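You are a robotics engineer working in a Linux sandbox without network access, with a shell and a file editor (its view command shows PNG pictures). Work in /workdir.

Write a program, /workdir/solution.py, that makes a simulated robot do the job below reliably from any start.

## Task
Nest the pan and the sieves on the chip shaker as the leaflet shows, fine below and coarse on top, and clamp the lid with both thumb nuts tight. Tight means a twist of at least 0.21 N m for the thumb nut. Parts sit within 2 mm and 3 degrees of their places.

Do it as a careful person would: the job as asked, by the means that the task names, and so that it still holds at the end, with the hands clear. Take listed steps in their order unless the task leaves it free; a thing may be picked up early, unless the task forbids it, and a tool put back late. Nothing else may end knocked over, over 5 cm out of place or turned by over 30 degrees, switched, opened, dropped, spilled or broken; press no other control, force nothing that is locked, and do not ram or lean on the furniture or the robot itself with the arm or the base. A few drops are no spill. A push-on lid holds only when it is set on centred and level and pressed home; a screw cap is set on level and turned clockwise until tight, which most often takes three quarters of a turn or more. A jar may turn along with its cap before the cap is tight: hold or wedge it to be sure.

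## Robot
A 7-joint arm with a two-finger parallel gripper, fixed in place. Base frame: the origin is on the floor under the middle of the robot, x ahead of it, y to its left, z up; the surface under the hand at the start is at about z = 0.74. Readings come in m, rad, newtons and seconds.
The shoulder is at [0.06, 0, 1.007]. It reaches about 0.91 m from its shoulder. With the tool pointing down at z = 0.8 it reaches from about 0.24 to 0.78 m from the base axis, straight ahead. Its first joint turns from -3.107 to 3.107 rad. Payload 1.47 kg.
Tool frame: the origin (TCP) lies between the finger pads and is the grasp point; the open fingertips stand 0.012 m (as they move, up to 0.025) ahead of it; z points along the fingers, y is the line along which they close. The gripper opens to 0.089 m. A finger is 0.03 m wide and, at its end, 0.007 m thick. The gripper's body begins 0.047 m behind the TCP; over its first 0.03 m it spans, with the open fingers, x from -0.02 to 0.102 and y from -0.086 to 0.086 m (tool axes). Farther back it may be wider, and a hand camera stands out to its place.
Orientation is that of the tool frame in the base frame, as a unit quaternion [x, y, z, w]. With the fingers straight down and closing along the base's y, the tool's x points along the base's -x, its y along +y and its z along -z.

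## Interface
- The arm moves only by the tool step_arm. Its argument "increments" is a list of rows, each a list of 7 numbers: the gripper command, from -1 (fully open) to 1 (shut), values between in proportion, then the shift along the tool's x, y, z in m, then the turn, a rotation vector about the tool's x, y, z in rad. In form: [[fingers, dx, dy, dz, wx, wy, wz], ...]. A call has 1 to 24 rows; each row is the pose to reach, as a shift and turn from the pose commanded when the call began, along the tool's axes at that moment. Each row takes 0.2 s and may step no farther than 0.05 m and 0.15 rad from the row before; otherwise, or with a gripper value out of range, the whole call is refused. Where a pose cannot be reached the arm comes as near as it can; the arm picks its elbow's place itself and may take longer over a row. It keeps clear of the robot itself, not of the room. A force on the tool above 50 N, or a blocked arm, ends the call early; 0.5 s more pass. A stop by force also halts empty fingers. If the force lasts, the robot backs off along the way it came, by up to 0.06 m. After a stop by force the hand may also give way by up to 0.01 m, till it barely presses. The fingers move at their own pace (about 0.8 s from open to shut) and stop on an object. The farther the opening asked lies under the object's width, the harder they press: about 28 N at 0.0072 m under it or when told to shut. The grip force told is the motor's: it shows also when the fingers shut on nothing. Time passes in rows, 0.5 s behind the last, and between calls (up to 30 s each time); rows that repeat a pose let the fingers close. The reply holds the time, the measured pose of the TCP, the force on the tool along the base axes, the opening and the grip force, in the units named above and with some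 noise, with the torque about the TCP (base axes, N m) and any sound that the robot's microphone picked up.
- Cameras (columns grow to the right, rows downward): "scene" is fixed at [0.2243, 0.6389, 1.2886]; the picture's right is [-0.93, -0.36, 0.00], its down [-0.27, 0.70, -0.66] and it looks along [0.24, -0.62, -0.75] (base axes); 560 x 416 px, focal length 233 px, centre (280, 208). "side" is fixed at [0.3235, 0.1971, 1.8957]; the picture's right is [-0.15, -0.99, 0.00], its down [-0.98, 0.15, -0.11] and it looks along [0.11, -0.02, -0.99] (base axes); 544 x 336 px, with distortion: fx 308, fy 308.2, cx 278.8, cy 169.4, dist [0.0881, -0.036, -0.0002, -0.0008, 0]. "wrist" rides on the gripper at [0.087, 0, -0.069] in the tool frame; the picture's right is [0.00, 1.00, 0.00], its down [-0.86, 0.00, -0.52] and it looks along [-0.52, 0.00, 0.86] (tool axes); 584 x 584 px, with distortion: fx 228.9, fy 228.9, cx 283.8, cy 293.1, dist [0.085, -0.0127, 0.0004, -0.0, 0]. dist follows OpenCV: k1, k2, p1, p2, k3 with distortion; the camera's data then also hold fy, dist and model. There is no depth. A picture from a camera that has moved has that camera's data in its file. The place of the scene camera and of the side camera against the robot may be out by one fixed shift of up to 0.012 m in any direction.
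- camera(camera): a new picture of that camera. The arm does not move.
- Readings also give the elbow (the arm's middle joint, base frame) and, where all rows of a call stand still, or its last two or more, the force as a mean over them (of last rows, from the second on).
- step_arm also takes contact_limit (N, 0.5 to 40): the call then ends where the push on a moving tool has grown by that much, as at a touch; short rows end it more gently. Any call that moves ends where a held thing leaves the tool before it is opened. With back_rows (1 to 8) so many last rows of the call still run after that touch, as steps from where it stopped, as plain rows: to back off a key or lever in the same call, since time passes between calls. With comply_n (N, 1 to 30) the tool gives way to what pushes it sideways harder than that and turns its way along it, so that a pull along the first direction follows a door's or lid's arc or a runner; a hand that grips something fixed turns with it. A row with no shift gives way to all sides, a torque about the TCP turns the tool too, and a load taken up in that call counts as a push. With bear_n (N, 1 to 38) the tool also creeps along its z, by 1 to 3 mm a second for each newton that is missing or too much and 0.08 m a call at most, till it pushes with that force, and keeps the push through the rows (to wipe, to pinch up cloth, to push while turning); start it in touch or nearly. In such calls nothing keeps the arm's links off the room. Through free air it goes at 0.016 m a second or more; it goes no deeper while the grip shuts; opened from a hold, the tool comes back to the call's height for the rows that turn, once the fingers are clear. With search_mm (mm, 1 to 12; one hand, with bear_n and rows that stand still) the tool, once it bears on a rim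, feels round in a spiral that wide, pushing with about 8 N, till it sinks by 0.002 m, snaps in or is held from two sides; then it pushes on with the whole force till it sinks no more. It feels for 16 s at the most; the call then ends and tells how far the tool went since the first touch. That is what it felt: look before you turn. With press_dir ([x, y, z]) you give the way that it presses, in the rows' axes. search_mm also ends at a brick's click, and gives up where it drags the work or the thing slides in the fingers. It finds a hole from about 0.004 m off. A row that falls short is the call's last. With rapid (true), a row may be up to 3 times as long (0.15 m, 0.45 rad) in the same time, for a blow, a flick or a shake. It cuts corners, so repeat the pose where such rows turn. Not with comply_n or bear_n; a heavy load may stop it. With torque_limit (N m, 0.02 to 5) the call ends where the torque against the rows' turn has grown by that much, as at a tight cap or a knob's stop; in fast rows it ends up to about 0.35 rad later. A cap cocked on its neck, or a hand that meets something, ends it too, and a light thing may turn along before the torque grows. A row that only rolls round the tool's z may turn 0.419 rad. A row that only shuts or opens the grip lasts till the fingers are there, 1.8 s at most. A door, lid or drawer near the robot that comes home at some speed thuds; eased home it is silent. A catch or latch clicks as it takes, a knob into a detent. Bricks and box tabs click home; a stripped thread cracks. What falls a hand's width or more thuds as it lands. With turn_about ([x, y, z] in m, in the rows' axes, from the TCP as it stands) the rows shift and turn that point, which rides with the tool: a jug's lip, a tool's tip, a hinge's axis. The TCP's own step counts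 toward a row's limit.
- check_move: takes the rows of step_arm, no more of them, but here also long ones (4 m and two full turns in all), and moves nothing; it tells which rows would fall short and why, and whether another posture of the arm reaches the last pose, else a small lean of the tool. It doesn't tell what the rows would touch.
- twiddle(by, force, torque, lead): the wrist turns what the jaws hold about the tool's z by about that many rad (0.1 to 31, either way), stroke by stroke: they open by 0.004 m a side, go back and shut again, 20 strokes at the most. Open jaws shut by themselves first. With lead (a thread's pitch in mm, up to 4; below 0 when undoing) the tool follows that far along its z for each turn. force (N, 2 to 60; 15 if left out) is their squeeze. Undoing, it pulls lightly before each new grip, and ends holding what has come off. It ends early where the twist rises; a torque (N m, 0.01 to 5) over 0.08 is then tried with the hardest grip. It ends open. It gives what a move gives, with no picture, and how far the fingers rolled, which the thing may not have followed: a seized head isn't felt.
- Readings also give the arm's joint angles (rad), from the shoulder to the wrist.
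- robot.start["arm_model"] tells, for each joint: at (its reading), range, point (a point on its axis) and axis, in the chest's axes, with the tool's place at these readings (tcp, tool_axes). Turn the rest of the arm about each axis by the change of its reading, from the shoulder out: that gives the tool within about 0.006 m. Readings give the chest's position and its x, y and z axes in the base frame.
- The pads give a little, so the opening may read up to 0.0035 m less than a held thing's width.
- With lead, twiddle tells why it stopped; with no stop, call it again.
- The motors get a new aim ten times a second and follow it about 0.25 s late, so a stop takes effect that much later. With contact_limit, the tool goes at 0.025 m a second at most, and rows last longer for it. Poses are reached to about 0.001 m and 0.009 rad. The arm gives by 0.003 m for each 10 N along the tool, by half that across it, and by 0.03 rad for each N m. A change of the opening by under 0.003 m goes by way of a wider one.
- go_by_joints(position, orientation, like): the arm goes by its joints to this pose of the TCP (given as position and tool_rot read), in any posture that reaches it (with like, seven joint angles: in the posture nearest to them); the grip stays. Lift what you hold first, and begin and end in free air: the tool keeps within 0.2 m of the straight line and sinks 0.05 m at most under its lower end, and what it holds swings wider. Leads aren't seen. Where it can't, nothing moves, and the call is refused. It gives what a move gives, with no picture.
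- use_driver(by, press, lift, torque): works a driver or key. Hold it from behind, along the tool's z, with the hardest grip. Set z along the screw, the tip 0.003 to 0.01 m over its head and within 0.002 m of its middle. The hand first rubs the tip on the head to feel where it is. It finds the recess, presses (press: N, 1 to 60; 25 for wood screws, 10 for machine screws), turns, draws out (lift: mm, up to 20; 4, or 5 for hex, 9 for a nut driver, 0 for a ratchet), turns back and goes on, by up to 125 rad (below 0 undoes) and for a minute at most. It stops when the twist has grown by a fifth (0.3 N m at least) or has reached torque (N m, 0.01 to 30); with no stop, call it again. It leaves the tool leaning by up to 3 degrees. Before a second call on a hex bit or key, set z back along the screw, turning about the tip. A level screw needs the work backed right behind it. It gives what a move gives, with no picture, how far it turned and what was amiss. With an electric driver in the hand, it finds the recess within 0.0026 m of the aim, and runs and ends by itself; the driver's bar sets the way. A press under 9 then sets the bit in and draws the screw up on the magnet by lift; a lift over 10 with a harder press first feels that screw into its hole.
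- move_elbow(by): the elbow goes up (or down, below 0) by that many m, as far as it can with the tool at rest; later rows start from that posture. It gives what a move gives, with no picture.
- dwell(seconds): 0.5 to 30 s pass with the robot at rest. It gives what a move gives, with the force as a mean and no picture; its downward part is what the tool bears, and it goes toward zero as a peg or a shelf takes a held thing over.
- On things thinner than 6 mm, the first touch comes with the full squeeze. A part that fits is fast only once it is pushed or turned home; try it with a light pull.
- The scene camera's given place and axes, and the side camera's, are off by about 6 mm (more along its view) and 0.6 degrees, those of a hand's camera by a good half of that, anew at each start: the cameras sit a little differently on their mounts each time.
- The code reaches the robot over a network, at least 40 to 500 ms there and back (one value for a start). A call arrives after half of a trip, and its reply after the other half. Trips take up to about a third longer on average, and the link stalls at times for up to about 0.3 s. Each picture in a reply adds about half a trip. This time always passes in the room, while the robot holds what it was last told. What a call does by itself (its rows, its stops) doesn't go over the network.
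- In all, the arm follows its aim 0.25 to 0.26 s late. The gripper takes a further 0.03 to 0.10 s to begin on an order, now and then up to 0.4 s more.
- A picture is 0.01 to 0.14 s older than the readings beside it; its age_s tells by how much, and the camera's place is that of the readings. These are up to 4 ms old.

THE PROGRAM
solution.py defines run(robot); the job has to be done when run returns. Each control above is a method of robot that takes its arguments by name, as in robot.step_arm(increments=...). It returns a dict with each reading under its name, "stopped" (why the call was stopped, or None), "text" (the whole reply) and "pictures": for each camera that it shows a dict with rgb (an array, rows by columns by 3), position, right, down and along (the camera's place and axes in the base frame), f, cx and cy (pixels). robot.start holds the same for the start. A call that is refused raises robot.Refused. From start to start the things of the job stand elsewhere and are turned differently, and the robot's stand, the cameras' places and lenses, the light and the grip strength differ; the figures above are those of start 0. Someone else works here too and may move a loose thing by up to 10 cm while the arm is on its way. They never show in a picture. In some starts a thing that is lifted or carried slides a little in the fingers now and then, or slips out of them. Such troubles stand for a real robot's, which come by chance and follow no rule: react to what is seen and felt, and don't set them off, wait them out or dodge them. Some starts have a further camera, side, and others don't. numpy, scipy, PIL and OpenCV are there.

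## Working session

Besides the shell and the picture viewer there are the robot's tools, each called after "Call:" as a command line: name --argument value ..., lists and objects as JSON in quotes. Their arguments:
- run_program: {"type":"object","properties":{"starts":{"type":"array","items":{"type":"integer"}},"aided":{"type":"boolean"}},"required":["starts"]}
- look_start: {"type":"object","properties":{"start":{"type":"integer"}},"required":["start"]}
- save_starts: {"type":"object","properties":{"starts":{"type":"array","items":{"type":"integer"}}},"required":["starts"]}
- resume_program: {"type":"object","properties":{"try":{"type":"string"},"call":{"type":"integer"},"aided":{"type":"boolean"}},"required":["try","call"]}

Start 0 reads:
t: 0.0
position: [0.4326, 0.0059, 1.0134]
tool_rot: [0.0, 1.0, 0.0, 0.001]
ft_force: [0.0, 0.0, 0.7]
ft_torque: [0.02, 0.0, -0.04]
finger_gap: 0.0889
gripper_force: 0.1
joint angles: [1.384, -0.859, -0.995, 2.21, -0.689, 1.511, -2.498]
elbow: [0.0606, -0.2087, 1.2201]
chest position: [0.0001, -0.0, 1.0069]
chest axes: [[1.0, 0.0004, 0.0], [-0.0004, 1.0, 0.0], [0.0, 0.0, 1.0]]
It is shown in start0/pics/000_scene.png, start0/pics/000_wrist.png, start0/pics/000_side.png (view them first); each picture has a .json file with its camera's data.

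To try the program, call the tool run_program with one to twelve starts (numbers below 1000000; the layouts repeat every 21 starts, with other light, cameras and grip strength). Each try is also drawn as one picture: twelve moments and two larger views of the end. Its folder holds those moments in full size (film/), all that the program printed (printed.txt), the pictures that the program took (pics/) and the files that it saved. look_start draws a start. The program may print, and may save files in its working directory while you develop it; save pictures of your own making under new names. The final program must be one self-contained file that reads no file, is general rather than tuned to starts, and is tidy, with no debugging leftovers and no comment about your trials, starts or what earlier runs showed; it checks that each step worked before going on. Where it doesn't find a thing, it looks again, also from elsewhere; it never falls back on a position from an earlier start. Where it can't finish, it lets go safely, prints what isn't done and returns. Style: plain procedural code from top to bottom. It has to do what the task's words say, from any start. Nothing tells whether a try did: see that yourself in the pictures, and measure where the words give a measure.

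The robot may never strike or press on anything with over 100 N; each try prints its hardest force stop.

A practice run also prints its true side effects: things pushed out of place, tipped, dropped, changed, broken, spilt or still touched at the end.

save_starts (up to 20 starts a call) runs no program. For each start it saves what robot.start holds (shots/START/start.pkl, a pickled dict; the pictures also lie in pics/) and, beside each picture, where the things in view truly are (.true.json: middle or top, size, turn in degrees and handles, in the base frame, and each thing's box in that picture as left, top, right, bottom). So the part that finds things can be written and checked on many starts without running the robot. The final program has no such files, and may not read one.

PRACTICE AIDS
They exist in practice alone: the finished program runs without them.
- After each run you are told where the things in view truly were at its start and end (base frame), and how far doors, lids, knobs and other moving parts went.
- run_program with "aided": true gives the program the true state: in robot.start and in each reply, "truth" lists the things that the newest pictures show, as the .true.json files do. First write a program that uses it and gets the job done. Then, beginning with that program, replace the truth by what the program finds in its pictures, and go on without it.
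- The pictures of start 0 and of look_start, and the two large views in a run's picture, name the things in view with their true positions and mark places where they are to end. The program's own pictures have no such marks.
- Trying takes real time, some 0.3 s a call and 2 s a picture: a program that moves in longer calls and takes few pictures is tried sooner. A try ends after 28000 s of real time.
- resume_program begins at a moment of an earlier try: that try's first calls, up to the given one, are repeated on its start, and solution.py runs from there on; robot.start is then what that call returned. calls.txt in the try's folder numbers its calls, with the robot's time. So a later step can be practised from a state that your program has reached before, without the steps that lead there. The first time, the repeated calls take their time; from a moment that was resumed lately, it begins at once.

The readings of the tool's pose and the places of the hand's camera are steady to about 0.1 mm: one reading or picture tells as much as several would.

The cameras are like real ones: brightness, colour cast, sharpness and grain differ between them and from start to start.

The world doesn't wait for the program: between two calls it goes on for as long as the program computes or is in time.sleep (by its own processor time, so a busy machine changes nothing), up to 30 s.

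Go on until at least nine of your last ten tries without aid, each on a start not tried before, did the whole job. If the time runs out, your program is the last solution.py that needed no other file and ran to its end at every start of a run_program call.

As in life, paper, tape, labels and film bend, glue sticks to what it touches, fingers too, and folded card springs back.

```bash
cd /workdir; ls -laR . | head -50; nproc; free -g; python3 -V; cat start0/pics/*.json
```

```text
.:
total 16
drwxr-xr-x  4 agent agent 4096 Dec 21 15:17 .
drwxr-xr-x 22 root  root  4096 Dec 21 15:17 ..
drwxr-xr-x  2 agent agent 4096 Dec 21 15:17 pics
drwxr-xr-x  3 agent agent 4096 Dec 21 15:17 start0

./pics:
total 8
drwxr-xr-x 2 agent agent 4096 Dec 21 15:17 .
drwxr-xr-x 4 agent agent 4096 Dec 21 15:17 ..

./start0:
total 12
drwxr-xr-x 3 agent agent 4096 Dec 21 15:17 .
drwxr-xr-x 4 agent agent 4096 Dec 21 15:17 ..
drwxr-xr-x 2 agent agent 4096 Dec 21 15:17 pics

./start0/pics:
total 964
drwxr-xr-x 2 agent agent   4096 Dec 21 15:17 .
drwxr-xr-x 3 agent agent   4096 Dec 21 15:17 ..
-rw-r--r-- 1 agent agent    198 Jan  1  1970 000_scene.json
-rw-r--r-- 1 agent agent 337045 Jan  1  1970 000_scene.png
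-rw-r--r-- 1 agent agent    278 Jan  1  1970 000_side.json
-rw-r--r-- 1 agent agent 246329 Jan  1  1970 000_side.png
-rw-r--r-- 1 agent agent    270 Jan  1  1970 000_wrist.json
-rw-r--r-- 1 agent agent 374535 Jan  1  1970 000_wrist.png
2
               total        used        free      shared  buff/cache   available
Mem:               3           0           3           0           0           3
Swap:              0           0           0
Python 3.13.15
{"position": [0.2243, 0.6389, 1.2886], "right": [-0.9338, -0.3579, 0.0], "down": [-0.2679, 0.699, -0.6631], "along": [0.2373, -0.6192, -0.7485], "f": 233.3, "cx": 280.0, "cy": 208.0, "age_s": 0.067}{"position": [0.3235, 0.1971, 1.8957], "right": [-0.1532, -0.9882, 0.0], "down": [-0.9818, 0.1522, -0.1132], "along": [0.1118, -0.0173, -0.9936], "f": 308.0, "cx": 278.8, "cy": 169.4, "fy": 308.2, "dist": [0.0881, -0.036, -0.0002, -0.0008, 0], "model": "radial", "age_s": 0.049}{"position": [0.3438, 0.0043, 1.0824], "right": [0.0001, 1.0, -0.0012], "down": [0.8562, 0.0006, 0.5166], "along": [0.5166, -0.001, -0.8562], "f": 228.9, "cx": 283.8, "cy": 293.1, "fy": 228.9, "dist": [0.085, -0.0127, 0.0004, -0.0, 0], "model": "radial", "age_s": 0.028}
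```

View /workdir/start0/pics/000_scene.png

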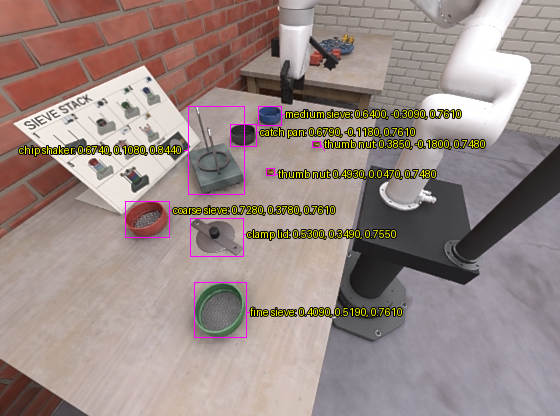

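View /workdir/start0/pics/000_wrist.png

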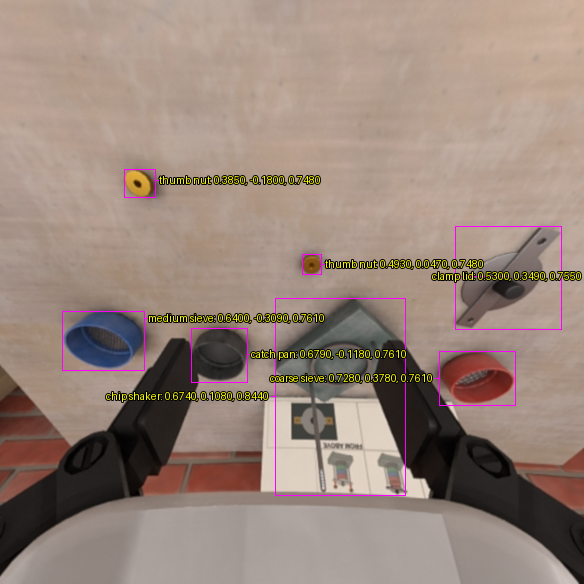

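View /workdir/start0/pics/000_side.png

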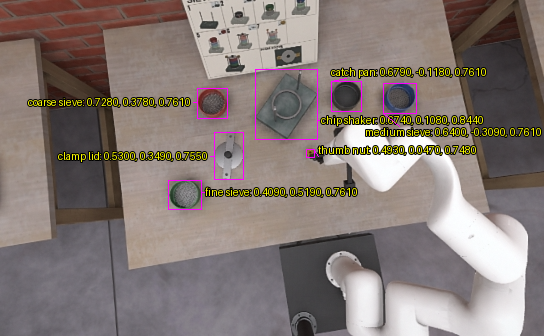

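Call:
save_starts --starts '[0,1,2,3,4,5,6,7,8,9,10,11,12,13,14,15,16,17,18,19]'

```text
shots/0: start.pkl, pics/000_scene.true.json, pics/000_wrist.true.json, pics/000_side.true.json
shots/1: start.pkl, pics/000_scene.true.json, pics/000_wrist.true.json, pics/000_side.true.json
shots/2: start.pkl, pics/000_scene.true.json, pics/000_wrist.true.json, pics/000_side.true.json
shots/3: start.pkl, pics/000_scene.true.json, pics/000_wrist.true.json, pics/000_side.true.json
shots/4: start.pkl, pics/000_scene.true.json, pics/000_wrist.true.json, pics/000_side.true.json
shots/5: start.pkl, pics/000_scene.true.json, pics/000_wrist.true.json, pics/000_side.true.json
shots/6: start.pkl, pics/000_scene.true.json, pics/000_wrist.true.json, pics/000_side.true.json
shots/7: start.pkl, pics/000_scene.true.json, pics/000_wrist.true.json, pics/000_side.true.json
shots/8: start.pkl, pics/000_scene.true.json, pics/000_wrist.true.json, pics/000_side.true.json
shots/9: start.pkl, pics/000_scene.true.json, pics/000_wrist.true.json, pics/000_side.true.json
shots/10: start.pkl, pics/000_scene.true.json, pics/000_wrist.true.json, pics/000_side.true.json
shots/11: start.pkl, pics/000_scene.true.json, pics/000_wrist.true.json, pics/000_side.true.json
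shots/12: start.pkl, pics/000_scene.true.json, pics/000_wrist.true.json, pics/000_side.true.json
shots/13: start.pkl, pics/000_scene.true.json, pics/000_wrist.true.json, pics/000_side.true.json
shots/14: start.pkl, pics/000_scene.true.json, pics/000_wrist.true.json, pics/000_side.true.json
shots/15: start.pkl, pics/000_scene.true.json, pics/000_wrist.true.json, pics/000_side.true.json
shots/16: start.pkl, pics/000_scene.true.json, pics/000_wrist.true.json, pics/000_side.true.json
shots/17: start.pkl, pics/000_scene.true.json, pics/000_wrist.true.json, pics/000_side.true.json
shots/18: start.pkl, pics/000_scene.true.json, pics/000_wrist.true.json, pics/000_side.true.json
shots/19: start.pkl, pics/000_scene.true.json, pics/000_wrist.true.json, pics/000_side.true.json
```

```bash
cd /workdir; ls shots shots/0 shots/0/*; cat shots/0/pics/*.true.json; pip list 2>/dev/null
```

```text
shots/0/start.pkl

shots:
0
1
10
11
12
13
14
15
16
17
18
19
2
3
4
5
6
7
8
9

shots/0:
pics
start.pkl

shots/0/pics:
000_scene.json
000_scene.png
000_scene.true.json
000_side.json
000_side.png
000_side.true.json
000_wrist.json
000_wrist.png
000_wrist.true.json
{"time_s": 0.0, "things": [{"name": "chip shaker", "centre": [0.674, 0.108, 0.844], "size": [0.2, 0.14, 0.208], "yaw": 137.0, "tilt": 0, "foot_top_z": [0.74, 0.947], "box": [188, 106, 244, 194]}, {"name": "catch pan", "centre": [0.679, -0.118, 0.761], "size": [0.102, 0.102, 0.042], "yaw": -83.0, "tilt": 0, "foot_top_z": [0.74, 0.782], "box": [230, 124, 256, 146]}, {"name": "fine sieve", "centre": [0.409, 0.519, 0.761], "size": [0.102, 0.102, 0.042], "yaw": 47.0, "tilt": 0, "foot_top_z": [0.74, 0.782], "box": [194, 282, 246, 337]}, {"name": "medium sieve", "centre": [0.64, -0.309, 0.761], "size": [0.102, 0.102, 0.042], "yaw": -22.0, "tilt":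 0, "foot_top_z": [0.74, 0.782], "box": [258, 106, 281, 125]}, {"name": "coarse sieve", "centre": [0.728, 0.378, 0.761], "size": [0.102, 0.102, 0.042], "yaw": -45.0, "tilt": 0, "foot_top_z": [0.74, 0.782], "box": [125, 201, 169, 237]}, {"name": "clamp lid", "centre": [0.53, 0.349, 0.755], "size": [0.176, 0.106, 0.03], "yaw": -14.0, "tilt": 0, "foot_top_z": [0.74, 0.77], "box": [190, 218, 243, 256]}, {"name": "thumb nut", "centre": [0.493, 0.047, 0.748], "size": [0.03, 0.03, 0.016], "yaw": -170.0, "tilt": 0, "foot_top_z": [0.74, 0.756], "box": [266, 168, 274, 175]}, {"name": "thumb nut", "centre": [0.385, -0.18, 0.748], "size": [0.03, 0.03, 0.016], "yaw": -145.0, "tilt": 0, "foot_top_z": [0.74, 0.756], "box": [312, 141, 320, 147]}]}{"time_s": 0.0, "things": [{"name": "chip shaker", "centre": [0.674, 0.108, 0.844], "size": [0.2, 0.14, 0.208], "yaw": 137.0, "tilt": 0, "foot_top_z": [0.74, 0.947], "box": [255, 69, 317, 139]}, {"name": "catch pan", "centre": [0.679, -0.118, 0.761], "size": [0.102, 0.102, 0.042], "yaw": -83.0, "tilt": 0, "foot_top_z": [0.74, 0.782], "box": [331, 81, 361, 111]}, {"name": "fine sieve", "centre": [0.409, 0.519, 0.761], "size": [0.102, 0.102, 0.042], "yaw": 47.0, "tilt": 0, "foot_top_z": [0.74, 0.782], "box": [168, 180, 201, 209]}, {"name": "medium sieve", "centre": [0.64, -0.309, 0.761], "size": [0.102, 0.102, 0.042], "yaw": -22.0, "tilt": 0, "foot_top_z": [0.74, 0.782], "box": [383, 83, 416, 113]}, {"name": "coarse sieve", "centre": [0.728, 0.378, 0.761], "size": [0.102, 0.102, 0.042], "yaw": -45.0, "tilt": 0, "foot_top_z": [0.74, 0.782], "box": [197, 88, 227, 118]}, {"name": "clamp lid", "centre": [0.53, 0.349, 0.755], "size": [0.176, 0.106, 0.03], "yaw": -14.0, "tilt": 0, "foot_top_z": [0.74, 0.77], "box": [214, 132, 243, 179]}, {"name": "thumb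 nut", "centre": [0.493, 0.047, 0.748], "size": [0.03, 0.03, 0.016], "yaw": -170.0, "tilt": 0, "foot_top_z": [0.74, 0.756], "box": [306, 149, 314, 157]}, {"name": "thumb nut", "centre": [0.385, -0.18, 0.748], "size": [0.03, 0.03, 0.016], "yaw": -145.0, "tilt": 0, "foot_top_z": [0.74, 0.756]}]}{"time_s": 0.0, "things": [{"name": "chip shaker", "centre": [0.674, 0.108, 0.844], "size": [0.2, 0.14, 0.208], "yaw": 137.0, "tilt": 0, "foot_top_z": [0.74, 0.947], "box": [275, 298, 405, 495]}, {"name": "catch pan", "centre": [0.679, -0.118, 0.761], "size": [0.102, 0.102, 0.042], "yaw": -83.0, "tilt": 0, "foot_top_z": [0.74, 0.782], "box": [191, 328, 247, 382]}, {"name": "fine sieve", "centre": [0.409, 0.519, 0.761], "size": [0.102, 0.102, 0.042], "yaw": 47.0, "tilt": 0, "foot_top_z": [0.74, 0.782]}, {"name": "medium sieve", "centre": [0.64, -0.309, 0.761], "size": [0.102, 0.102, 0.042], "yaw": -22.0, "tilt": 0, "foot_top_z": [0.74, 0.782], "box": [62, 311, 144, 370]}, {"name": "coarse sieve", "centre": [0.728, 0.378, 0.761], "size": [0.102, 0.102, 0.042], "yaw": -45.0, "tilt": 0, "foot_top_z": [0.74, 0.782], "box": [439, 351, 515, 405]}, {"name": "clamp lid", "centre": [0.53, 0.349, 0.755], "size": [0.176, 0.106, 0.03], "yaw": -14.0, "tilt": 0, "foot_top_z": [0.74, 0.77], "box": [455, 226, 561, 329]}, {"name": "thumb nut", "centre": [0.493, 0.047, 0.748], "size": [0.03, 0.03, 0.016], "yaw": -170.0, "tilt": 0, "foot_top_z": [0.74, 0.756], "box": [302, 254, 321, 274]}, {"name": "thumb nut", "centre": [0.385, -0.18, 0.748], "size": [0.03, 0.03, 0.016], "yaw": -145.0, "tilt": 0, "foot_top_z": [0.74, 0.756], "box": [124, 169, 155, 197]}]}
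```

Call:
save_starts --starts '[20,21,22,23,24,25,26,27,28,29,30,31,32,33,34,35,36,37,38,39]'

```text
shots/20: start.pkl, pics/000_scene.true.json, pics/000_wrist.true.json, pics/000_side.true.json
shots/21: start.pkl, pics/000_scene.true.json, pics/000_wrist.true.json, pics/000_side.true.json
shots/22: start.pkl, pics/000_scene.true.json, pics/000_wrist.true.json, pics/000_side.true.json
shots/23: start.pkl, pics/000_scene.true.json, pics/000_wrist.true.json, pics/000_side.true.json
shots/24: start.pkl, pics/000_scene.true.json, pics/000_wrist.true.json, pics/000_side.true.json
shots/25: start.pkl, pics/000_scene.true.json, pics/000_wrist.true.json, pics/000_side.true.json
shots/26: start.pkl, pics/000_scene.true.json, pics/000_wrist.true.json, pics/000_side.true.json
shots/27: start.pkl, pics/000_scene.true.json, pics/000_wrist.true.json, pics/000_side.true.json
shots/28: start.pkl, pics/000_scene.true.json, pics/000_wrist.true.json, pics/000_side.true.json
shots/29: start.pkl, pics/000_scene.true.json, pics/000_wrist.true.json, pics/000_side.true.json
shots/30: start.pkl, pics/000_scene.true.json, pics/000_wrist.true.json, pics/000_side.true.json
shots/31: start.pkl, pics/000_scene.true.json, pics/000_wrist.true.json, pics/000_side.true.json
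shots/32: start.pkl, pics/000_scene.true.json, pics/000_wrist.true.json, pics/000_side.true.json
shots/33: start.pkl, pics/000_scene.true.json, pics/000_wrist.true.json, pics/000_side.true.json
shots/34: start.pkl, pics/000_scene.true.json, pics/000_wrist.true.json, pics/000_side.true.json
shots/35: start.pkl, pics/000_scene.true.json, pics/000_wrist.true.json, pics/000_side.true.json
shots/36: start.pkl, pics/000_scene.true.json, pics/000_wrist.true.json, pics/000_side.true.json
shots/37: start.pkl, pics/000_scene.true.json, pics/000_wrist.true.json, pics/000_side.true.json
shots/38: start.pkl, pics/000_scene.true.json, pics/000_wrist.true.json, pics/000_side.true.json
shots/39: start.pkl, pics/000_scene.true.json, pics/000_wrist.true.json, pics/000_side.true.json
```

```bash
cd /workdir; cat > t1.py <<'E'
import pickle, json, numpy as np, glob, os
s=pickle.load(open('shots/0/start.pkl','rb'))
for k,v in s.items():
    if k!='pictures': print(k, v)
for k,v in s['pictures'].items(): print(k,{a:(b if a!='rgb' else b.shape) for a,b in v.items()})
for i in range(20):
    s=pickle.load(open(f'shots/{i}/start.pkl','rb'))
    print(i, s['position'], s['tool_rot'], s['arm_model']['joints'][0]['point'] if 'joints' in s['arm_model'] else '', [ (k,v['rgb'].shape, round(v['f'])) for k,v in s['pictures'].items()])
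    t=json.load(open(f'shots/{i}/pics/000_scene.true.json'))
    for o in t['things']: print('    ',o['name'],o['centre'],o['size'],o['yaw'],o['tilt'],o['foot_top_z'])
E
python3 t1.py; python3 -c "
import numpy,scipy,cv2,PIL;print(numpy.__version__,scipy.__version__,cv2.__version__,PIL.__version__)"
```

```text
stopped None
text t: 0.0
position: [0.4326, 0.0059, 1.0134]
tool_rot: [0.0, 1.0, 0.0, 0.001]
ft_force: [0.0, 0.0, 0.7]
ft_torque: [0.02, 0.0, -0.04]
finger_gap: 0.0889
gripper_force: 0.1
joint angles: [1.384, -0.859, -0.995, 2.21, -0.689, 1.511, -2.498]
elbow: [0.0606, -0.2087, 1.2201]
chest position: [0.0001, -0.0, 1.0069]
chest axes: [[1.0, 0.0004, 0.0], [-0.0004, 1.0, 0.0], [0.0, 0.0, 1.0]]
t 0.0
position [0.4326, 0.0059, 1.0134]
tool_rot [0.0, 1.0, 0.0, 0.001]
ft_force [0.0, 0.0, 0.7]
ft_torque [0.02, 0.0, -0.04]
finger_gap 0.0889
gripper_force 0.1
joint angles [1.384, -0.859, -0.995, 2.21, -0.689, 1.511, -2.498]
elbow [0.0606, -0.2087, 1.2201]
chest position [0.0001, -0.0, 1.0069]
chest axes [[1.0, 0.0004, 0.0], [-0.0004, 1.0, 0.0], [0.0, 0.0, 1.0]]
arm_model {'at': [1.38387, -0.858, -0.99397, 2.20889, -0.68958, 1.51215, -2.49809], 'range': [[-3.05433, 3.05433], [-2.02458, 2.05949], [-3.05433, 3.05433], [-0.05236, 3.15905], [-3.05433, 3.05433], [-1.65806, 3.10669], [-3.05433, 3.05433]], 'point': [[0.06, 0.0, 0.0], [0.06, 0.0, 0.0], [0.0188, -0.2178, 0.1916], [0.0655, -0.2076, 0.2133], [0.3714, -0.0397, 0.2531], [0.3714, -0.0397, 0.2531], [0.4323, 0.0059, 0.1561]], 'axis': [[0.0, 0.0, 1.0], [-0.9826, 0.1858, 0.0], [-0.1405, -0.7434, 0.6539], [-0.434, 0.6399, 0.6342], [0.7985, 0.5992, -0.0581], [-0.6002, 0.7998, -0.0013], [0.0012, -0.0008, -1.0]], 'slides': [False, False, False, False, False, False, False], 'tcp': [0.4324, 0.0058, 0.0063], 'tool_axes': [[-1.0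, -0.0003, -0.0012], [-0.0003, 1.0, -0.0008], [0.0012, -0.0008, -1.0]]}
scene {'position': array([0.2243, 0.6389, 1.2886]), 'right': array([-0.9338, -0.3579,  0.    ]), 'down': array([-0.2679,  0.699 , -0.6631]), 'along': array([ 0.2373, -0.6192, -0.7485]), 'f': 233.3, 'cx': 280.0, 'cy': 208.0, 'age_s': 0.067, 'rgb': (416, 560, 3)}
wrist {'position': array([0.3438, 0.0043, 1.0824]), 'right': array([ 1.0e-04,  1.0e+00, -1.2e-03]), 'down': array([8.562e-01, 6.000e-04, 5.166e-01]), 'along': array([ 0.5166, -0.001 , -0.8562]), 'f': 228.9, 'cx': 283.8, 'cy': 293.1, 'fy': 228.9, 'dist': array([ 0.085 , -0.0127,  0.0004, -0.    ,  0.    ]), 'model': 'radial', 'age_s': 0.028, 'rgb': (584, 584, 3)}
side {'position': array([0.3235, 0.1971, 1.8957]), 'right': array([-0.1532, -0.9882,  0.    ]), 'down': array([-0.9818,  0.1522, -0.1132]), 'along': array([ 0.1118, -0.0173, -0.9936]), 'f': 308.0, 'cx': 278.8, 'cy': 169.4, 'fy': 308.2, 'dist': array([ 0.0881, -0.036 , -0.0002, -0.0008,  0.    ]), 'model': 'radial', 'age_s': 0.049, 'rgb': (336, 544, 3)}
0 [0.4326, 0.0059, 1.0134] [0.0, 1.0, 0.0, 0.001]  [('scene', (416, 560, 3), 233), ('wrist', (584, 584, 3), 229), ('side', (336, 544, 3), 308)]
     chip shaker [0.674, 0.108, 0.844] [0.2, 0.14, 0.208] 137.0 0 [0.74, 0.947]
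     catch pan [0.679, -0.118, 0.761] [0.102, 0.102, 0.042] -83.0 0 [0.74, 0.782]
     fine sieve [0.409, 0.519, 0.761] [0.102, 0.102, 0.042] 47.0 0 [0.74, 0.782]
     medium sieve [0.64, -0.309, 0.761] [0.102, 0.102, 0.042] -22.0 0 [0.74, 0.782]
     coarse sieve [0.728, 0.378, 0.761] [0.102, 0.102, 0.042] -45.0 0 [0.74, 0.782]
     clamp lid [0.53, 0.349, 0.755] [0.176, 0.106, 0.03] -14.0 0 [0.74, 0.77]
     thumb nut [0.493, 0.047, 0.748] [0.03, 0.03, 0.016] -170.0 0 [0.74, 0.756]
     thumb nut [0.385, -0.18, 0.748] [0.03, 0.03, 0.016] -145.0 0 [0.74, 0.756]
1 [0.1634, 0.483, 1.0494] [0.0, 1.0, 0.0, 0.0]  [('scene', (416, 560, 3), 286), ('wrist', (584, 584, 3), 229), ('side', (336, 544, 3), 385)]
     chip shaker [0.483, 0.293, 0.844] [0.2, 0.14, 0.208] 46.0 0 [0.74, 0.947]
     catch pan [0.737, 0.316, 0.761] [0.102, 0.102, 0.042] -90.0 0 [0.74, 0.782]
     fine sieve [0.221, 0.618, 0.761] [0.102, 0.102, 0.042] -2.0 0 [0.74, 0.782]
     medium sieve [0.828, 0.092, 0.761] [0.102, 0.102, 0.042] -136.0 0 [0.74, 0.782]
     coarse sieve [0.518, 0.541, 0.761] [0.102, 0.102, 0.042] -141.0 0 [0.74, 0.782]
     clamp lid [0.261, 0.422, 0.755] [0.176, 0.106, 0.03] 33.0 0 [0.74, 0.77]
     thumb nut [0.671, 0.187, 0.748] [0.03, 0.03, 0.016] 145.0 0 [0.74, 0.756]
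     thumb nut [0.657, 0.387, 0.748] [0.03, 0.03, 0.016] 67.0 0 [0.74, 0.756]
2 [0.2875, -0.425, 1.0488] [-0.001, 1.0, 0.0, 0.0]  [('scene', (416, 560, 3), 234), ('wrist', (584, 584, 3), 229), ('side', (336, 544, 3), 445)]
     chip shaker [0.47, -0.367, 0.844] [0.2, 0.14, 0.208] 175.0 0 [0.74, 0.947]
     catch pan [0.649, -0.476, 0.761] [0.102, 0.102, 0.042] 88.0 0 [0.74, 0.782]
     fine sieve [0.603, 0.085, 0.761] [0.102, 0.102, 0.042] -95.0 0 [0.74, 0.782]
     medium sieve [0.503, -0.677, 0.761] [0.102, 0.102, 0.042] -3.0 0 [0.74, 0.782]
     coarse sieve [0.763, -0.075, 0.761] [0.102, 0.102, 0.042] -119.0 0 [0.74, 0.782]
     clamp lid [0.343, -0.129, 0.755] [0.176, 0.106, 0.03] 69.0 0 [0.74, 0.77]
     thumb nut [0.616, -0.311, 0.748] [0.03, 0.03, 0.016] -163.0 0 [0.74, 0.756]
     thumb nut [0.424, -0.537, 0.748] [0.03, 0.03, 0.016] -74.0 0 [0.74, 0.756]
3 [0.4048, -0.3403, 1.0447] [0.0, 1.0, 0.0, 0.0]  [('scene', (416, 560, 3), 230), ('wrist', (584, 584, 3), 229), ('side', (336, 544, 3), 395)]
     chip shaker [0.678, -0.291, 0.844] [0.2, 0.14, 0.208] 101.0 0 [0.74, 0.947]
     catch pan [0.397, -0.44, 0.761] [0.102, 0.102, 0.042] 130.0 0 [0.74, 0.782]
     fine sieve [0.635, 0.22, 0.761] [0.102, 0.102, 0.042] -12.0 0 [0.74, 0.782]
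     medium sieve [0.643, -0.588, 0.761] [0.102, 0.102, 0.042] -147.0 0 [0.74, 0.782]
     coarse sieve [0.63, -0.011, 0.761] [0.102, 0.102, 0.042] 159.0 0 [0.74, 0.782]
     clamp lid [0.354, -0.014, 0.755] [0.176, 0.106, 0.03] -160.0 0 [0.74, 0.77]
     thumb nut [0.407, -0.218, 0.748] [0.03, 0.03, 0.016] 36.0 0 [0.74, 0.756]
     thumb nut [0.454, -0.136, 0.748] [0.03, 0.03, 0.016] 168.0 0 [0.74, 0.756]
4 [0.434, -0.311, 1.0176] [0.0, 1.0, 0.0, 0.0]  [('scene', (416, 560, 3), 262), ('wrist', (584, 584, 3), 229), ('side', (336, 544, 3), 445)]
     chip shaker [0.243, -0.366, 0.844] [0.2, 0.14, 0.208] 152.0 0 [0.74, 0.947]
     catch pan [0.615, -0.51, 0.761] [0.102, 0.102, 0.042] -178.0 0 [0.74, 0.782]
     fine sieve [0.739, -0.158, 0.761] [0.102, 0.102, 0.042] 132.0 0 [0.74, 0.782]
     medium sieve [0.265, -0.677, 0.761] [0.102, 0.102, 0.042] 36.0 0 [0.74, 0.782]
     coarse sieve [0.509, -0.373, 0.761] [0.102, 0.102, 0.042] -36.0 0 [0.74, 0.782]
     clamp lid [0.474, -0.15, 0.755] [0.176, 0.106, 0.03] 65.0 0 [0.74, 0.77]
     thumb nut [0.401, -0.6, 0.748] [0.03, 0.03, 0.016] -139.0 0 [0.74, 0.756]
     thumb nut [0.317, -0.559, 0.748] [0.03, 0.03, 0.016] 129.0 0 [0.74, 0.756]
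5 [0.4487, -0.1128, 1.1084] [0.0, 1.0, 0.0, 0.0]  [('scene', (416, 560, 3), 259), ('wrist', (584, 584, 3), 229), ('side', (336, 544, 3), 333)]
     chip shaker [0.509, -0.169, 0.844] [0.2, 0.14, 0.208] -166.0 0 [0.74, 0.947]
     catch pan [0.746, -0.393, 0.761] [0.102, 0.102, 0.042] 178.0 0 [0.74, 0.782]
     fine sieve [0.584, 0.0, 0.761] [0.102, 0.102, 0.042] -2.0 0 [0.74, 0.782]
     medium sieve [0.69, -0.59, 0.761] [0.102, 0.102, 0.042] -137.0 0 [0.74, 0.782]
     coarse sieve [0.751, -0.003, 0.761] [0.102, 0.102, 0.042] -158.0 0 [0.74, 0.782]
     clamp lid [0.384, 0.049, 0.755] [0.176, 0.106, 0.03] 93.0 0 [0.74, 0.77]
     thumb nut [0.37, -0.309, 0.748] [0.03, 0.03, 0.016] -35.0 0 [0.74, 0.756]
     thumb nut [0.32, -0.405, 0.748] [0.03, 0.03, 0.016] -169.0 0 [0.74, 0.756]
6 [0.3058, -0.281, 1.054] [0.0, 1.0, 0.0, 0.0]  [('scene', (416, 560, 3), 216), ('wrist', (584, 584, 3), 229), ('side', (336, 544, 3), 323)]
     chip shaker [0.623, -0.205, 0.844] [0.2, 0.14, 0.208] -80.0 0 [0.74, 0.947]
     catch pan [0.311, -0.328, 0.761] [0.102, 0.102, 0.042] -79.0 0 [0.74, 0.782]
     fine sieve [0.727, 0.136, 0.761] [0.102, 0.102, 0.042] -13.0 0 [0.74, 0.782]
     medium sieve [0.689, -0.515, 0.761] [0.102, 0.102, 0.042] -81.0 0 [0.74, 0.782]
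     coarse sieve [0.732, -0.003, 0.761] [0.102, 0.102, 0.042] -103.0 0 [0.74, 0.782]
     clamp lid [0.393, -0.03, 0.755] [0.176, 0.106, 0.03] 148.0 0 [0.74, 0.77]
     thumb nut [0.424, -0.154, 0.748] [0.03, 0.03, 0.016] 176.0 0 [0.74, 0.756]
     thumb nut [0.767, -0.307, 0.748] [0.03, 0.03, 0.016] -64.0 0 [0.74, 0.756]
7 [0.4459, -0.0736, 1.0293] [0.0, 1.0, 0.0, 0.0]  [('scene', (416, 560, 3), 216), ('wrist', (584, 584, 3), 229), ('side', (336, 544, 3), 445)]
     chip shaker [0.412, -0.489, 0.844] [0.2, 0.14, 0.208] -137.0 0 [0.74, 0.947]
     catch pan [0.292, -0.636, 0.761] [0.102, 0.102, 0.042] -156.0 0 [0.74, 0.782]
     fine sieve [0.564, -0.559, 0.761] [0.102, 0.102, 0.042] 59.0 0 [0.74, 0.782]
     medium sieve [0.099, -0.575, 0.761] [0.102, 0.102, 0.042] -131.0 0 [0.74, 0.782]
     coarse sieve [0.665, -0.291, 0.761] [0.102, 0.102, 0.042] -177.0 0 [0.74, 0.782]
     clamp lid [0.424, -0.203, 0.755] [0.176, 0.106, 0.03] -41.0 0 [0.74, 0.77]
     thumb nut [0.332, -0.382, 0.748] [0.03, 0.03, 0.016] 134.0 0 [0.74, 0.756]
     thumb nut [0.238, -0.369, 0.748] [0.03, 0.03, 0.016] -134.0 0 [0.74, 0.756]
8 [0.4398, -0.3028, 1.0134] [-0.001, 1.0, 0.0, 0.0]  [('scene', (416, 560, 3), 282), ('wrist', (584, 584, 3), 229), ('side', (336, 544, 3), 330)]
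     chip shaker [0.383, -0.402, 0.844] [0.2, 0.14, 0.208] 13.0 0 [0.74, 0.947]
     catch pan [0.641, -0.284, 0.761] [0.102, 0.102, 0.042] 140.0 0 [0.74, 0.782]
     fine sieve [0.739, 0.166, 0.761] [0.102, 0.102, 0.042] -25.0 0 [0.74, 0.782]
     medium sieve [0.727, -0.569, 0.761] [0.102, 0.102, 0.042] -114.0 0 [0.74, 0.782]
     coarse sieve [0.683, -0.06, 0.761] [0.102, 0.102, 0.042] -51.0 0 [0.74, 0.782]
     clamp lid [0.446, 0.041, 0.755] [0.176, 0.106, 0.03] -100.0 0 [0.74, 0.77]
     thumb nut [0.463, -0.19, 0.748] [0.03, 0.03, 0.016] 102.0 0 [0.74, 0.756]
     thumb nut [0.576, -0.146, 0.748] [0.03, 0.03, 0.016] 10.0 0 [0.74, 0.756]
9 [0.3833, 0.0803, 1.0842] [0.0, 1.0, 0.0, 0.0]  [('scene', (416, 560, 3), 247), ('wrist', (584, 584, 3), 229), ('side', (336, 544, 3), 342)]
     chip shaker [0.559, 0.118, 0.844] [0.2, 0.14, 0.208] -147.0 0 [0.74, 0.947]
     catch pan [0.729, -0.154, 0.761] [0.102, 0.102, 0.042] -92.0 0 [0.74, 0.782]
     fine sieve [0.675, 0.348, 0.761] [0.102, 0.102, 0.042] -130.0 0 [0.74, 0.782]
     medium sieve [0.628, -0.392, 0.761] [0.102, 0.102, 0.042] 177.0 0 [0.74, 0.782]
     coarse sieve [0.781, 0.061, 0.761] [0.102, 0.102, 0.042] -35.0 0 [0.74, 0.782]
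     clamp lid [0.486, 0.31, 0.755] [0.176, 0.106, 0.03] 0.0 0 [0.74, 0.77]
     thumb nut [0.579, -0.193, 0.748] [0.03, 0.03, 0.016] 38.0 0 [0.74, 0.756]
     thumb nut [0.557, -0.092, 0.748] [0.03, 0.03, 0.016] -33.0 0 [0.74, 0.756]
10 [0.3808, 0.2629, 1.1045] [0.0, 1.0, 0.0, 0.0]  [('scene', (416, 560, 3), 209), ('wrist', (584, 584, 3), 229), ('side', (336, 544, 3), 445)]
     chip shaker [0.678, -0.11, 0.844] [0.2, 0.14, 0.208] -13.0 0 [0.74, 0.947]
     catch pan [0.711, -0.284, 0.761] [0.102, 0.102, 0.042] 63.0 0 [0.74, 0.782]
     fine sieve [0.7, 0.247, 0.761] [0.102, 0.102, 0.042] -70.0 0 [0.74, 0.782]
     medium sieve [0.662, -0.5, 0.761] [0.102, 0.102, 0.042] -75.0 0 [0.74, 0.782]
     coarse sieve [0.7, 0.101, 0.761] [0.102, 0.102, 0.042] 5.0 0 [0.74, 0.782]
     clamp lid [0.484, 0.269, 0.755] [0.176, 0.106, 0.03] 119.0 0 [0.74, 0.77]
     thumb nut [0.519, -0.32, 0.748] [0.03, 0.03, 0.016] 40.0 0 [0.74, 0.756]
     thumb nut [0.42, -0.241, 0.748] [0.03, 0.03, 0.016] 120.0 0 [0.74, 0.756]
11 [0.4491, 0.1118, 1.0103] [0.0, 1.0, 0.0, 0.0]  [('scene', (416, 560, 3), 209), ('wrist', (584, 584, 3), 229), ('side', (336, 544, 3), 342)]
     chip shaker [0.645, -0.186, 0.844] [0.2, 0.14, 0.208] 9.0 0 [0.74, 0.947]
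     catch pan [0.721, -0.445, 0.761] [0.102, 0.102, 0.042] -167.0 0 [0.74, 0.782]
     fine sieve [0.542, -0.03, 0.761] [0.102, 0.102, 0.042] 174.0 0 [0.74, 0.782]
     medium sieve [0.431, -0.527, 0.761] [0.102, 0.102, 0.042] 149.0 0 [0.74, 0.782]
     coarse sieve [0.761, 0.026, 0.761] [0.102, 0.102, 0.042] 171.0 0 [0.74, 0.782]
     clamp lid [0.374, -0.09, 0.755] [0.176, 0.106, 0.03] -2.0 0 [0.74, 0.77]
     thumb nut [0.451, -0.383, 0.748] [0.03, 0.03, 0.016] -152.0 0 [0.74, 0.756]
     thumb nut [0.605, -0.435, 0.748] [0.03, 0.03, 0.016] -4.0 0 [0.74, 0.756]
12 [0.4688, 0.2556, 1.0239] [0.0, 1.0, 0.0, 0.0]  [('scene', (416, 560, 3), 215), ('wrist', (584, 584, 3), 229), ('side', (336, 544, 3), 349)]
     chip shaker [0.552, -0.224, 0.844] [0.2, 0.14, 0.208] -170.0 0 [0.74, 0.947]
     catch pan [0.804, -0.38, 0.761] [0.102, 0.102, 0.042] -112.0 0 [0.74, 0.782]
     fine sieve [0.678, 0.267, 0.761] [0.102, 0.102, 0.042] -38.0 0 [0.74, 0.782]
     medium sieve [0.5, -0.41, 0.761] [0.102, 0.102, 0.042] -15.0 0 [0.74, 0.782]
     coarse sieve [0.732, 0.063, 0.761] [0.102, 0.102, 0.042] -17.0 0 [0.74, 0.782]
     clamp lid [0.484, 0.049, 0.755] [0.176, 0.106, 0.03] -23.0 0 [0.74, 0.77]
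     thumb nut [0.701, -0.305, 0.748] [0.03, 0.03, 0.016] -42.0 0 [0.74, 0.756]
     thumb nut [0.576, -0.51, 0.748] [0.03, 0.03, 0.016] 31.0 0 [0.74, 0.756]
13 [0.3928, 0.2382, 1.085] [0.0, 1.0, 0.0, 0.0]  [('scene', (416, 560, 3), 278), ('wrist', (584, 584, 3), 229), ('side', (336, 544, 3), 295)]
     chip shaker [0.498, 0.012, 0.844] [0.2, 0.14, 0.208] -161.0 0 [0.74, 0.947]
     catch pan [0.726, 0.075, 0.761] [0.102, 0.102, 0.042] -178.0 0 [0.74, 0.782]
     fine sieve [0.496, 0.405, 0.761] [0.102, 0.102, 0.042] -74.0 0 [0.74, 0.782]
     medium sieve [0.403, -0.204, 0.761] [0.102, 0.102, 0.042] -141.0 0 [0.74, 0.782]
     coarse sieve [0.721, 0.382, 0.761] [0.102, 0.102, 0.042] -46.0 0 [0.74, 0.782]
     clamp lid [0.49, 0.23, 0.755] [0.176, 0.106, 0.03] -82.0 0 [0.74, 0.77]
     thumb nut [0.652, -0.044, 0.748] [0.03, 0.03, 0.016] 53.0 0 [0.74, 0.756]
     thumb nut [0.583, -0.294, 0.748] [0.03, 0.03, 0.016] -142.0 0 [0.74, 0.756]
14 [0.4089, 0.2738, 1.0847] [0.0, 1.0, 0.0, 0.0]  [('scene', (416, 560, 3), 253), ('wrist', (584, 584, 3), 229), ('side', (336, 544, 3), 307)]
     chip shaker [0.45, 0.078, 0.844] [0.2, 0.14, 0.208] 102.0 0 [0.74, 0.947]
     catch pan [0.665, -0.079, 0.761] [0.102, 0.102, 0.042] 2.0 0 [0.74, 0.782]
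     fine sieve [0.725, 0.38, 0.761] [0.102, 0.102, 0.042] 19.0 0 [0.74, 0.782]
     medium sieve [0.679, -0.265, 0.761] [0.102, 0.102, 0.042] 159.0 0 [0.74, 0.782]
     coarse sieve [0.75, 0.102, 0.761] [0.102, 0.102, 0.042] 27.0 0 [0.74, 0.782]
     clamp lid [0.496, 0.325, 0.755] [0.176, 0.106, 0.03] -66.0 0 [0.74, 0.77]
     thumb nut [0.419, -0.139, 0.748] [0.03, 0.03, 0.016] 14.0 0 [0.74, 0.756]
     thumb nut [0.567, -0.125, 0.748] [0.03, 0.03, 0.016] 82.0 0 [0.74, 0.756]
15 [0.471, -0.2351, 1.0345] [0.0, 1.0, 0.0, 0.0]  [('scene', (416, 560, 3), 286), ('wrist', (584, 584, 3), 229), ('side', (336, 544, 3), 343)]
     chip shaker [0.663, -0.147, 0.844] [0.2, 0.14, 0.208] 13.0 0 [0.74, 0.947]
     catch pan [0.67, -0.407, 0.761] [0.102, 0.102, 0.042] -5.0 0 [0.74, 0.782]
     fine sieve [0.647, 0.218, 0.761] [0.102, 0.102, 0.042] 4.0 0 [0.74, 0.782]
     medium sieve [0.434, -0.34, 0.761] [0.102, 0.102, 0.042] 102.0 0 [0.74, 0.782]
     coarse sieve [0.628, 0.043, 0.761] [0.102, 0.102, 0.042] 92.0 0 [0.74, 0.782]
     clamp lid [0.439, 0.112, 0.755] [0.176, 0.106, 0.03] -32.0 0 [0.74, 0.77]
     thumb nut [0.47, -0.105, 0.748] [0.03, 0.03, 0.016] 8.0 0 [0.74, 0.756]
     thumb nut [0.573, -0.279, 0.748] [0.03, 0.03, 0.016] -119.0 0 [0.74, 0.756]
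16 [0.4512, 0.2858, 1.0097] [0.0, 1.0, 0.0, 0.0]  [('scene', (416, 560, 3), 286), ('wrist', (584, 584, 3), 229), ('side', (336, 544, 3), 330)]
     chip shaker [0.692, 0.001, 0.844] [0.2, 0.14, 0.208] -46.0 0 [0.74, 0.947]
     catch pan [0.437, 0.007, 0.761] [0.102, 0.102, 0.042] 154.0 0 [0.74, 0.782]
     fine sieve [0.698, 0.354, 0.761] [0.102, 0.102, 0.042] 60.0 0 [0.74, 0.782]
     medium sieve [0.46, -0.289, 0.761] [0.102, 0.102, 0.042] 81.0 0 [0.74, 0.782]
     coarse sieve [0.624, 0.202, 0.761] [0.102, 0.102, 0.042] -17.0 0 [0.74, 0.782]
     clamp lid [0.458, 0.327, 0.755] [0.176, 0.106, 0.03] 99.0 0 [0.74, 0.77]
     thumb nut [0.495, -0.131, 0.748] [0.03, 0.03, 0.016] 109.0 0 [0.74, 0.756]
     thumb nut [0.646, -0.255, 0.748] [0.03, 0.03, 0.016] -18.0 0 [0.74, 0.756]
17 [0.3989, 0.2927, 1.0597] [-0.001, 1.0, 0.0, 0.0]  [('scene', (416, 560, 3), 231), ('wrist', (584, 584, 3), 229), ('side', (336, 544, 3), 418)]
     chip shaker [0.567, 0.084, 0.844] [0.2, 0.14, 0.208] -86.0 0 [0.74, 0.947]
     catch pan [0.402, 0.113, 0.761] [0.102, 0.102, 0.042] -148.0 0 [0.74, 0.782]
     fine sieve [0.782, 0.343, 0.761] [0.102, 0.102, 0.042] 24.0 0 [0.74, 0.782]
     medium sieve [0.636, -0.294, 0.761] [0.102, 0.102, 0.042] -146.0 0 [0.74, 0.782]
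     coarse sieve [0.726, 0.112, 0.761] [0.102, 0.102, 0.042] -66.0 0 [0.74, 0.782]
     clamp lid [0.463, 0.299, 0.755] [0.176, 0.106, 0.03] 17.0 0 [0.74, 0.77]
     thumb nut [0.702, -0.064, 0.748] [0.03, 0.03, 0.016] -18.0 0 [0.74, 0.756]
     thumb nut [0.486, -0.185, 0.748] [0.03, 0.03, 0.016] -66.0 0 [0.74, 0.756]
18 [0.3774, -0.3173, 1.023] [0.0, 1.0, 0.0, 0.0]  [('scene', (416, 560, 3), 254), ('wrist', (584, 584, 3), 229), ('side', (336, 544, 3), 329)]
     chip shaker [0.47, -0.222, 0.844] [0.2, 0.14, 0.208] 6.0 0 [0.74, 0.947]
     catch pan [0.66, -0.457, 0.761] [0.102, 0.102, 0.042] -135.0 0 [0.74, 0.782]
     fine sieve [0.59, 0.138, 0.761] [0.102, 0.102, 0.042] -24.0 0 [0.74, 0.782]
     medium sieve [0.455, -0.599, 0.761] [0.102, 0.102, 0.042] -135.0 0 [0.74, 0.782]
     coarse sieve [0.66, -0.015, 0.761] [0.102, 0.102, 0.042] -89.0 0 [0.74, 0.782]
     clamp lid [0.388, 0.017, 0.755] [0.176, 0.106, 0.03] 31.0 0 [0.74, 0.77]
     thumb nut [0.664, -0.178, 0.748] [0.03, 0.03, 0.016] 20.0 0 [0.74, 0.756]
     thumb nut [0.621, -0.322, 0.748] [0.03, 0.03, 0.016] -22.0 0 [0.74, 0.756]
19 [0.3843, 0.2579, 1.0934] [0.0, 1.0, 0.0, 0.0]  [('scene', (416, 560, 3), 210), ('wrist', (584, 584, 3), 229), ('side', (336, 544, 3), 357)]
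     chip shaker [0.495, -0.055, 0.844] [0.2, 0.14, 0.208] -168.0 0 [0.74, 0.947]
     catch pan [0.767, -0.336, 0.761] [0.102, 0.102, 0.042] 162.0 0 [0.74, 0.782]
     fine sieve [0.688, 0.122, 0.761] [0.102, 0.102, 0.042] 135.0 0 [0.74, 0.782]
     medium sieve [0.431, -0.471, 0.761] [0.102, 0.102, 0.042] 114.0 0 [0.74, 0.782]
     coarse sieve [0.7, -0.1, 0.761] [0.102, 0.102, 0.042] -111.0 0 [0.74, 0.782]
     clamp lid [0.495, 0.184, 0.755] [0.176, 0.106, 0.03] -63.0 0 [0.74, 0.77]
     thumb nut [0.541, -0.451, 0.748] [0.03, 0.03, 0.016] -60.0 0 [0.74, 0.756]
     thumb nut [0.559, -0.291, 0.748] [0.03, 0.03, 0.016] 147.0 0 [0.74, 0.756]
2.3.5 1.16.1 4.12.0 12.3.0
```

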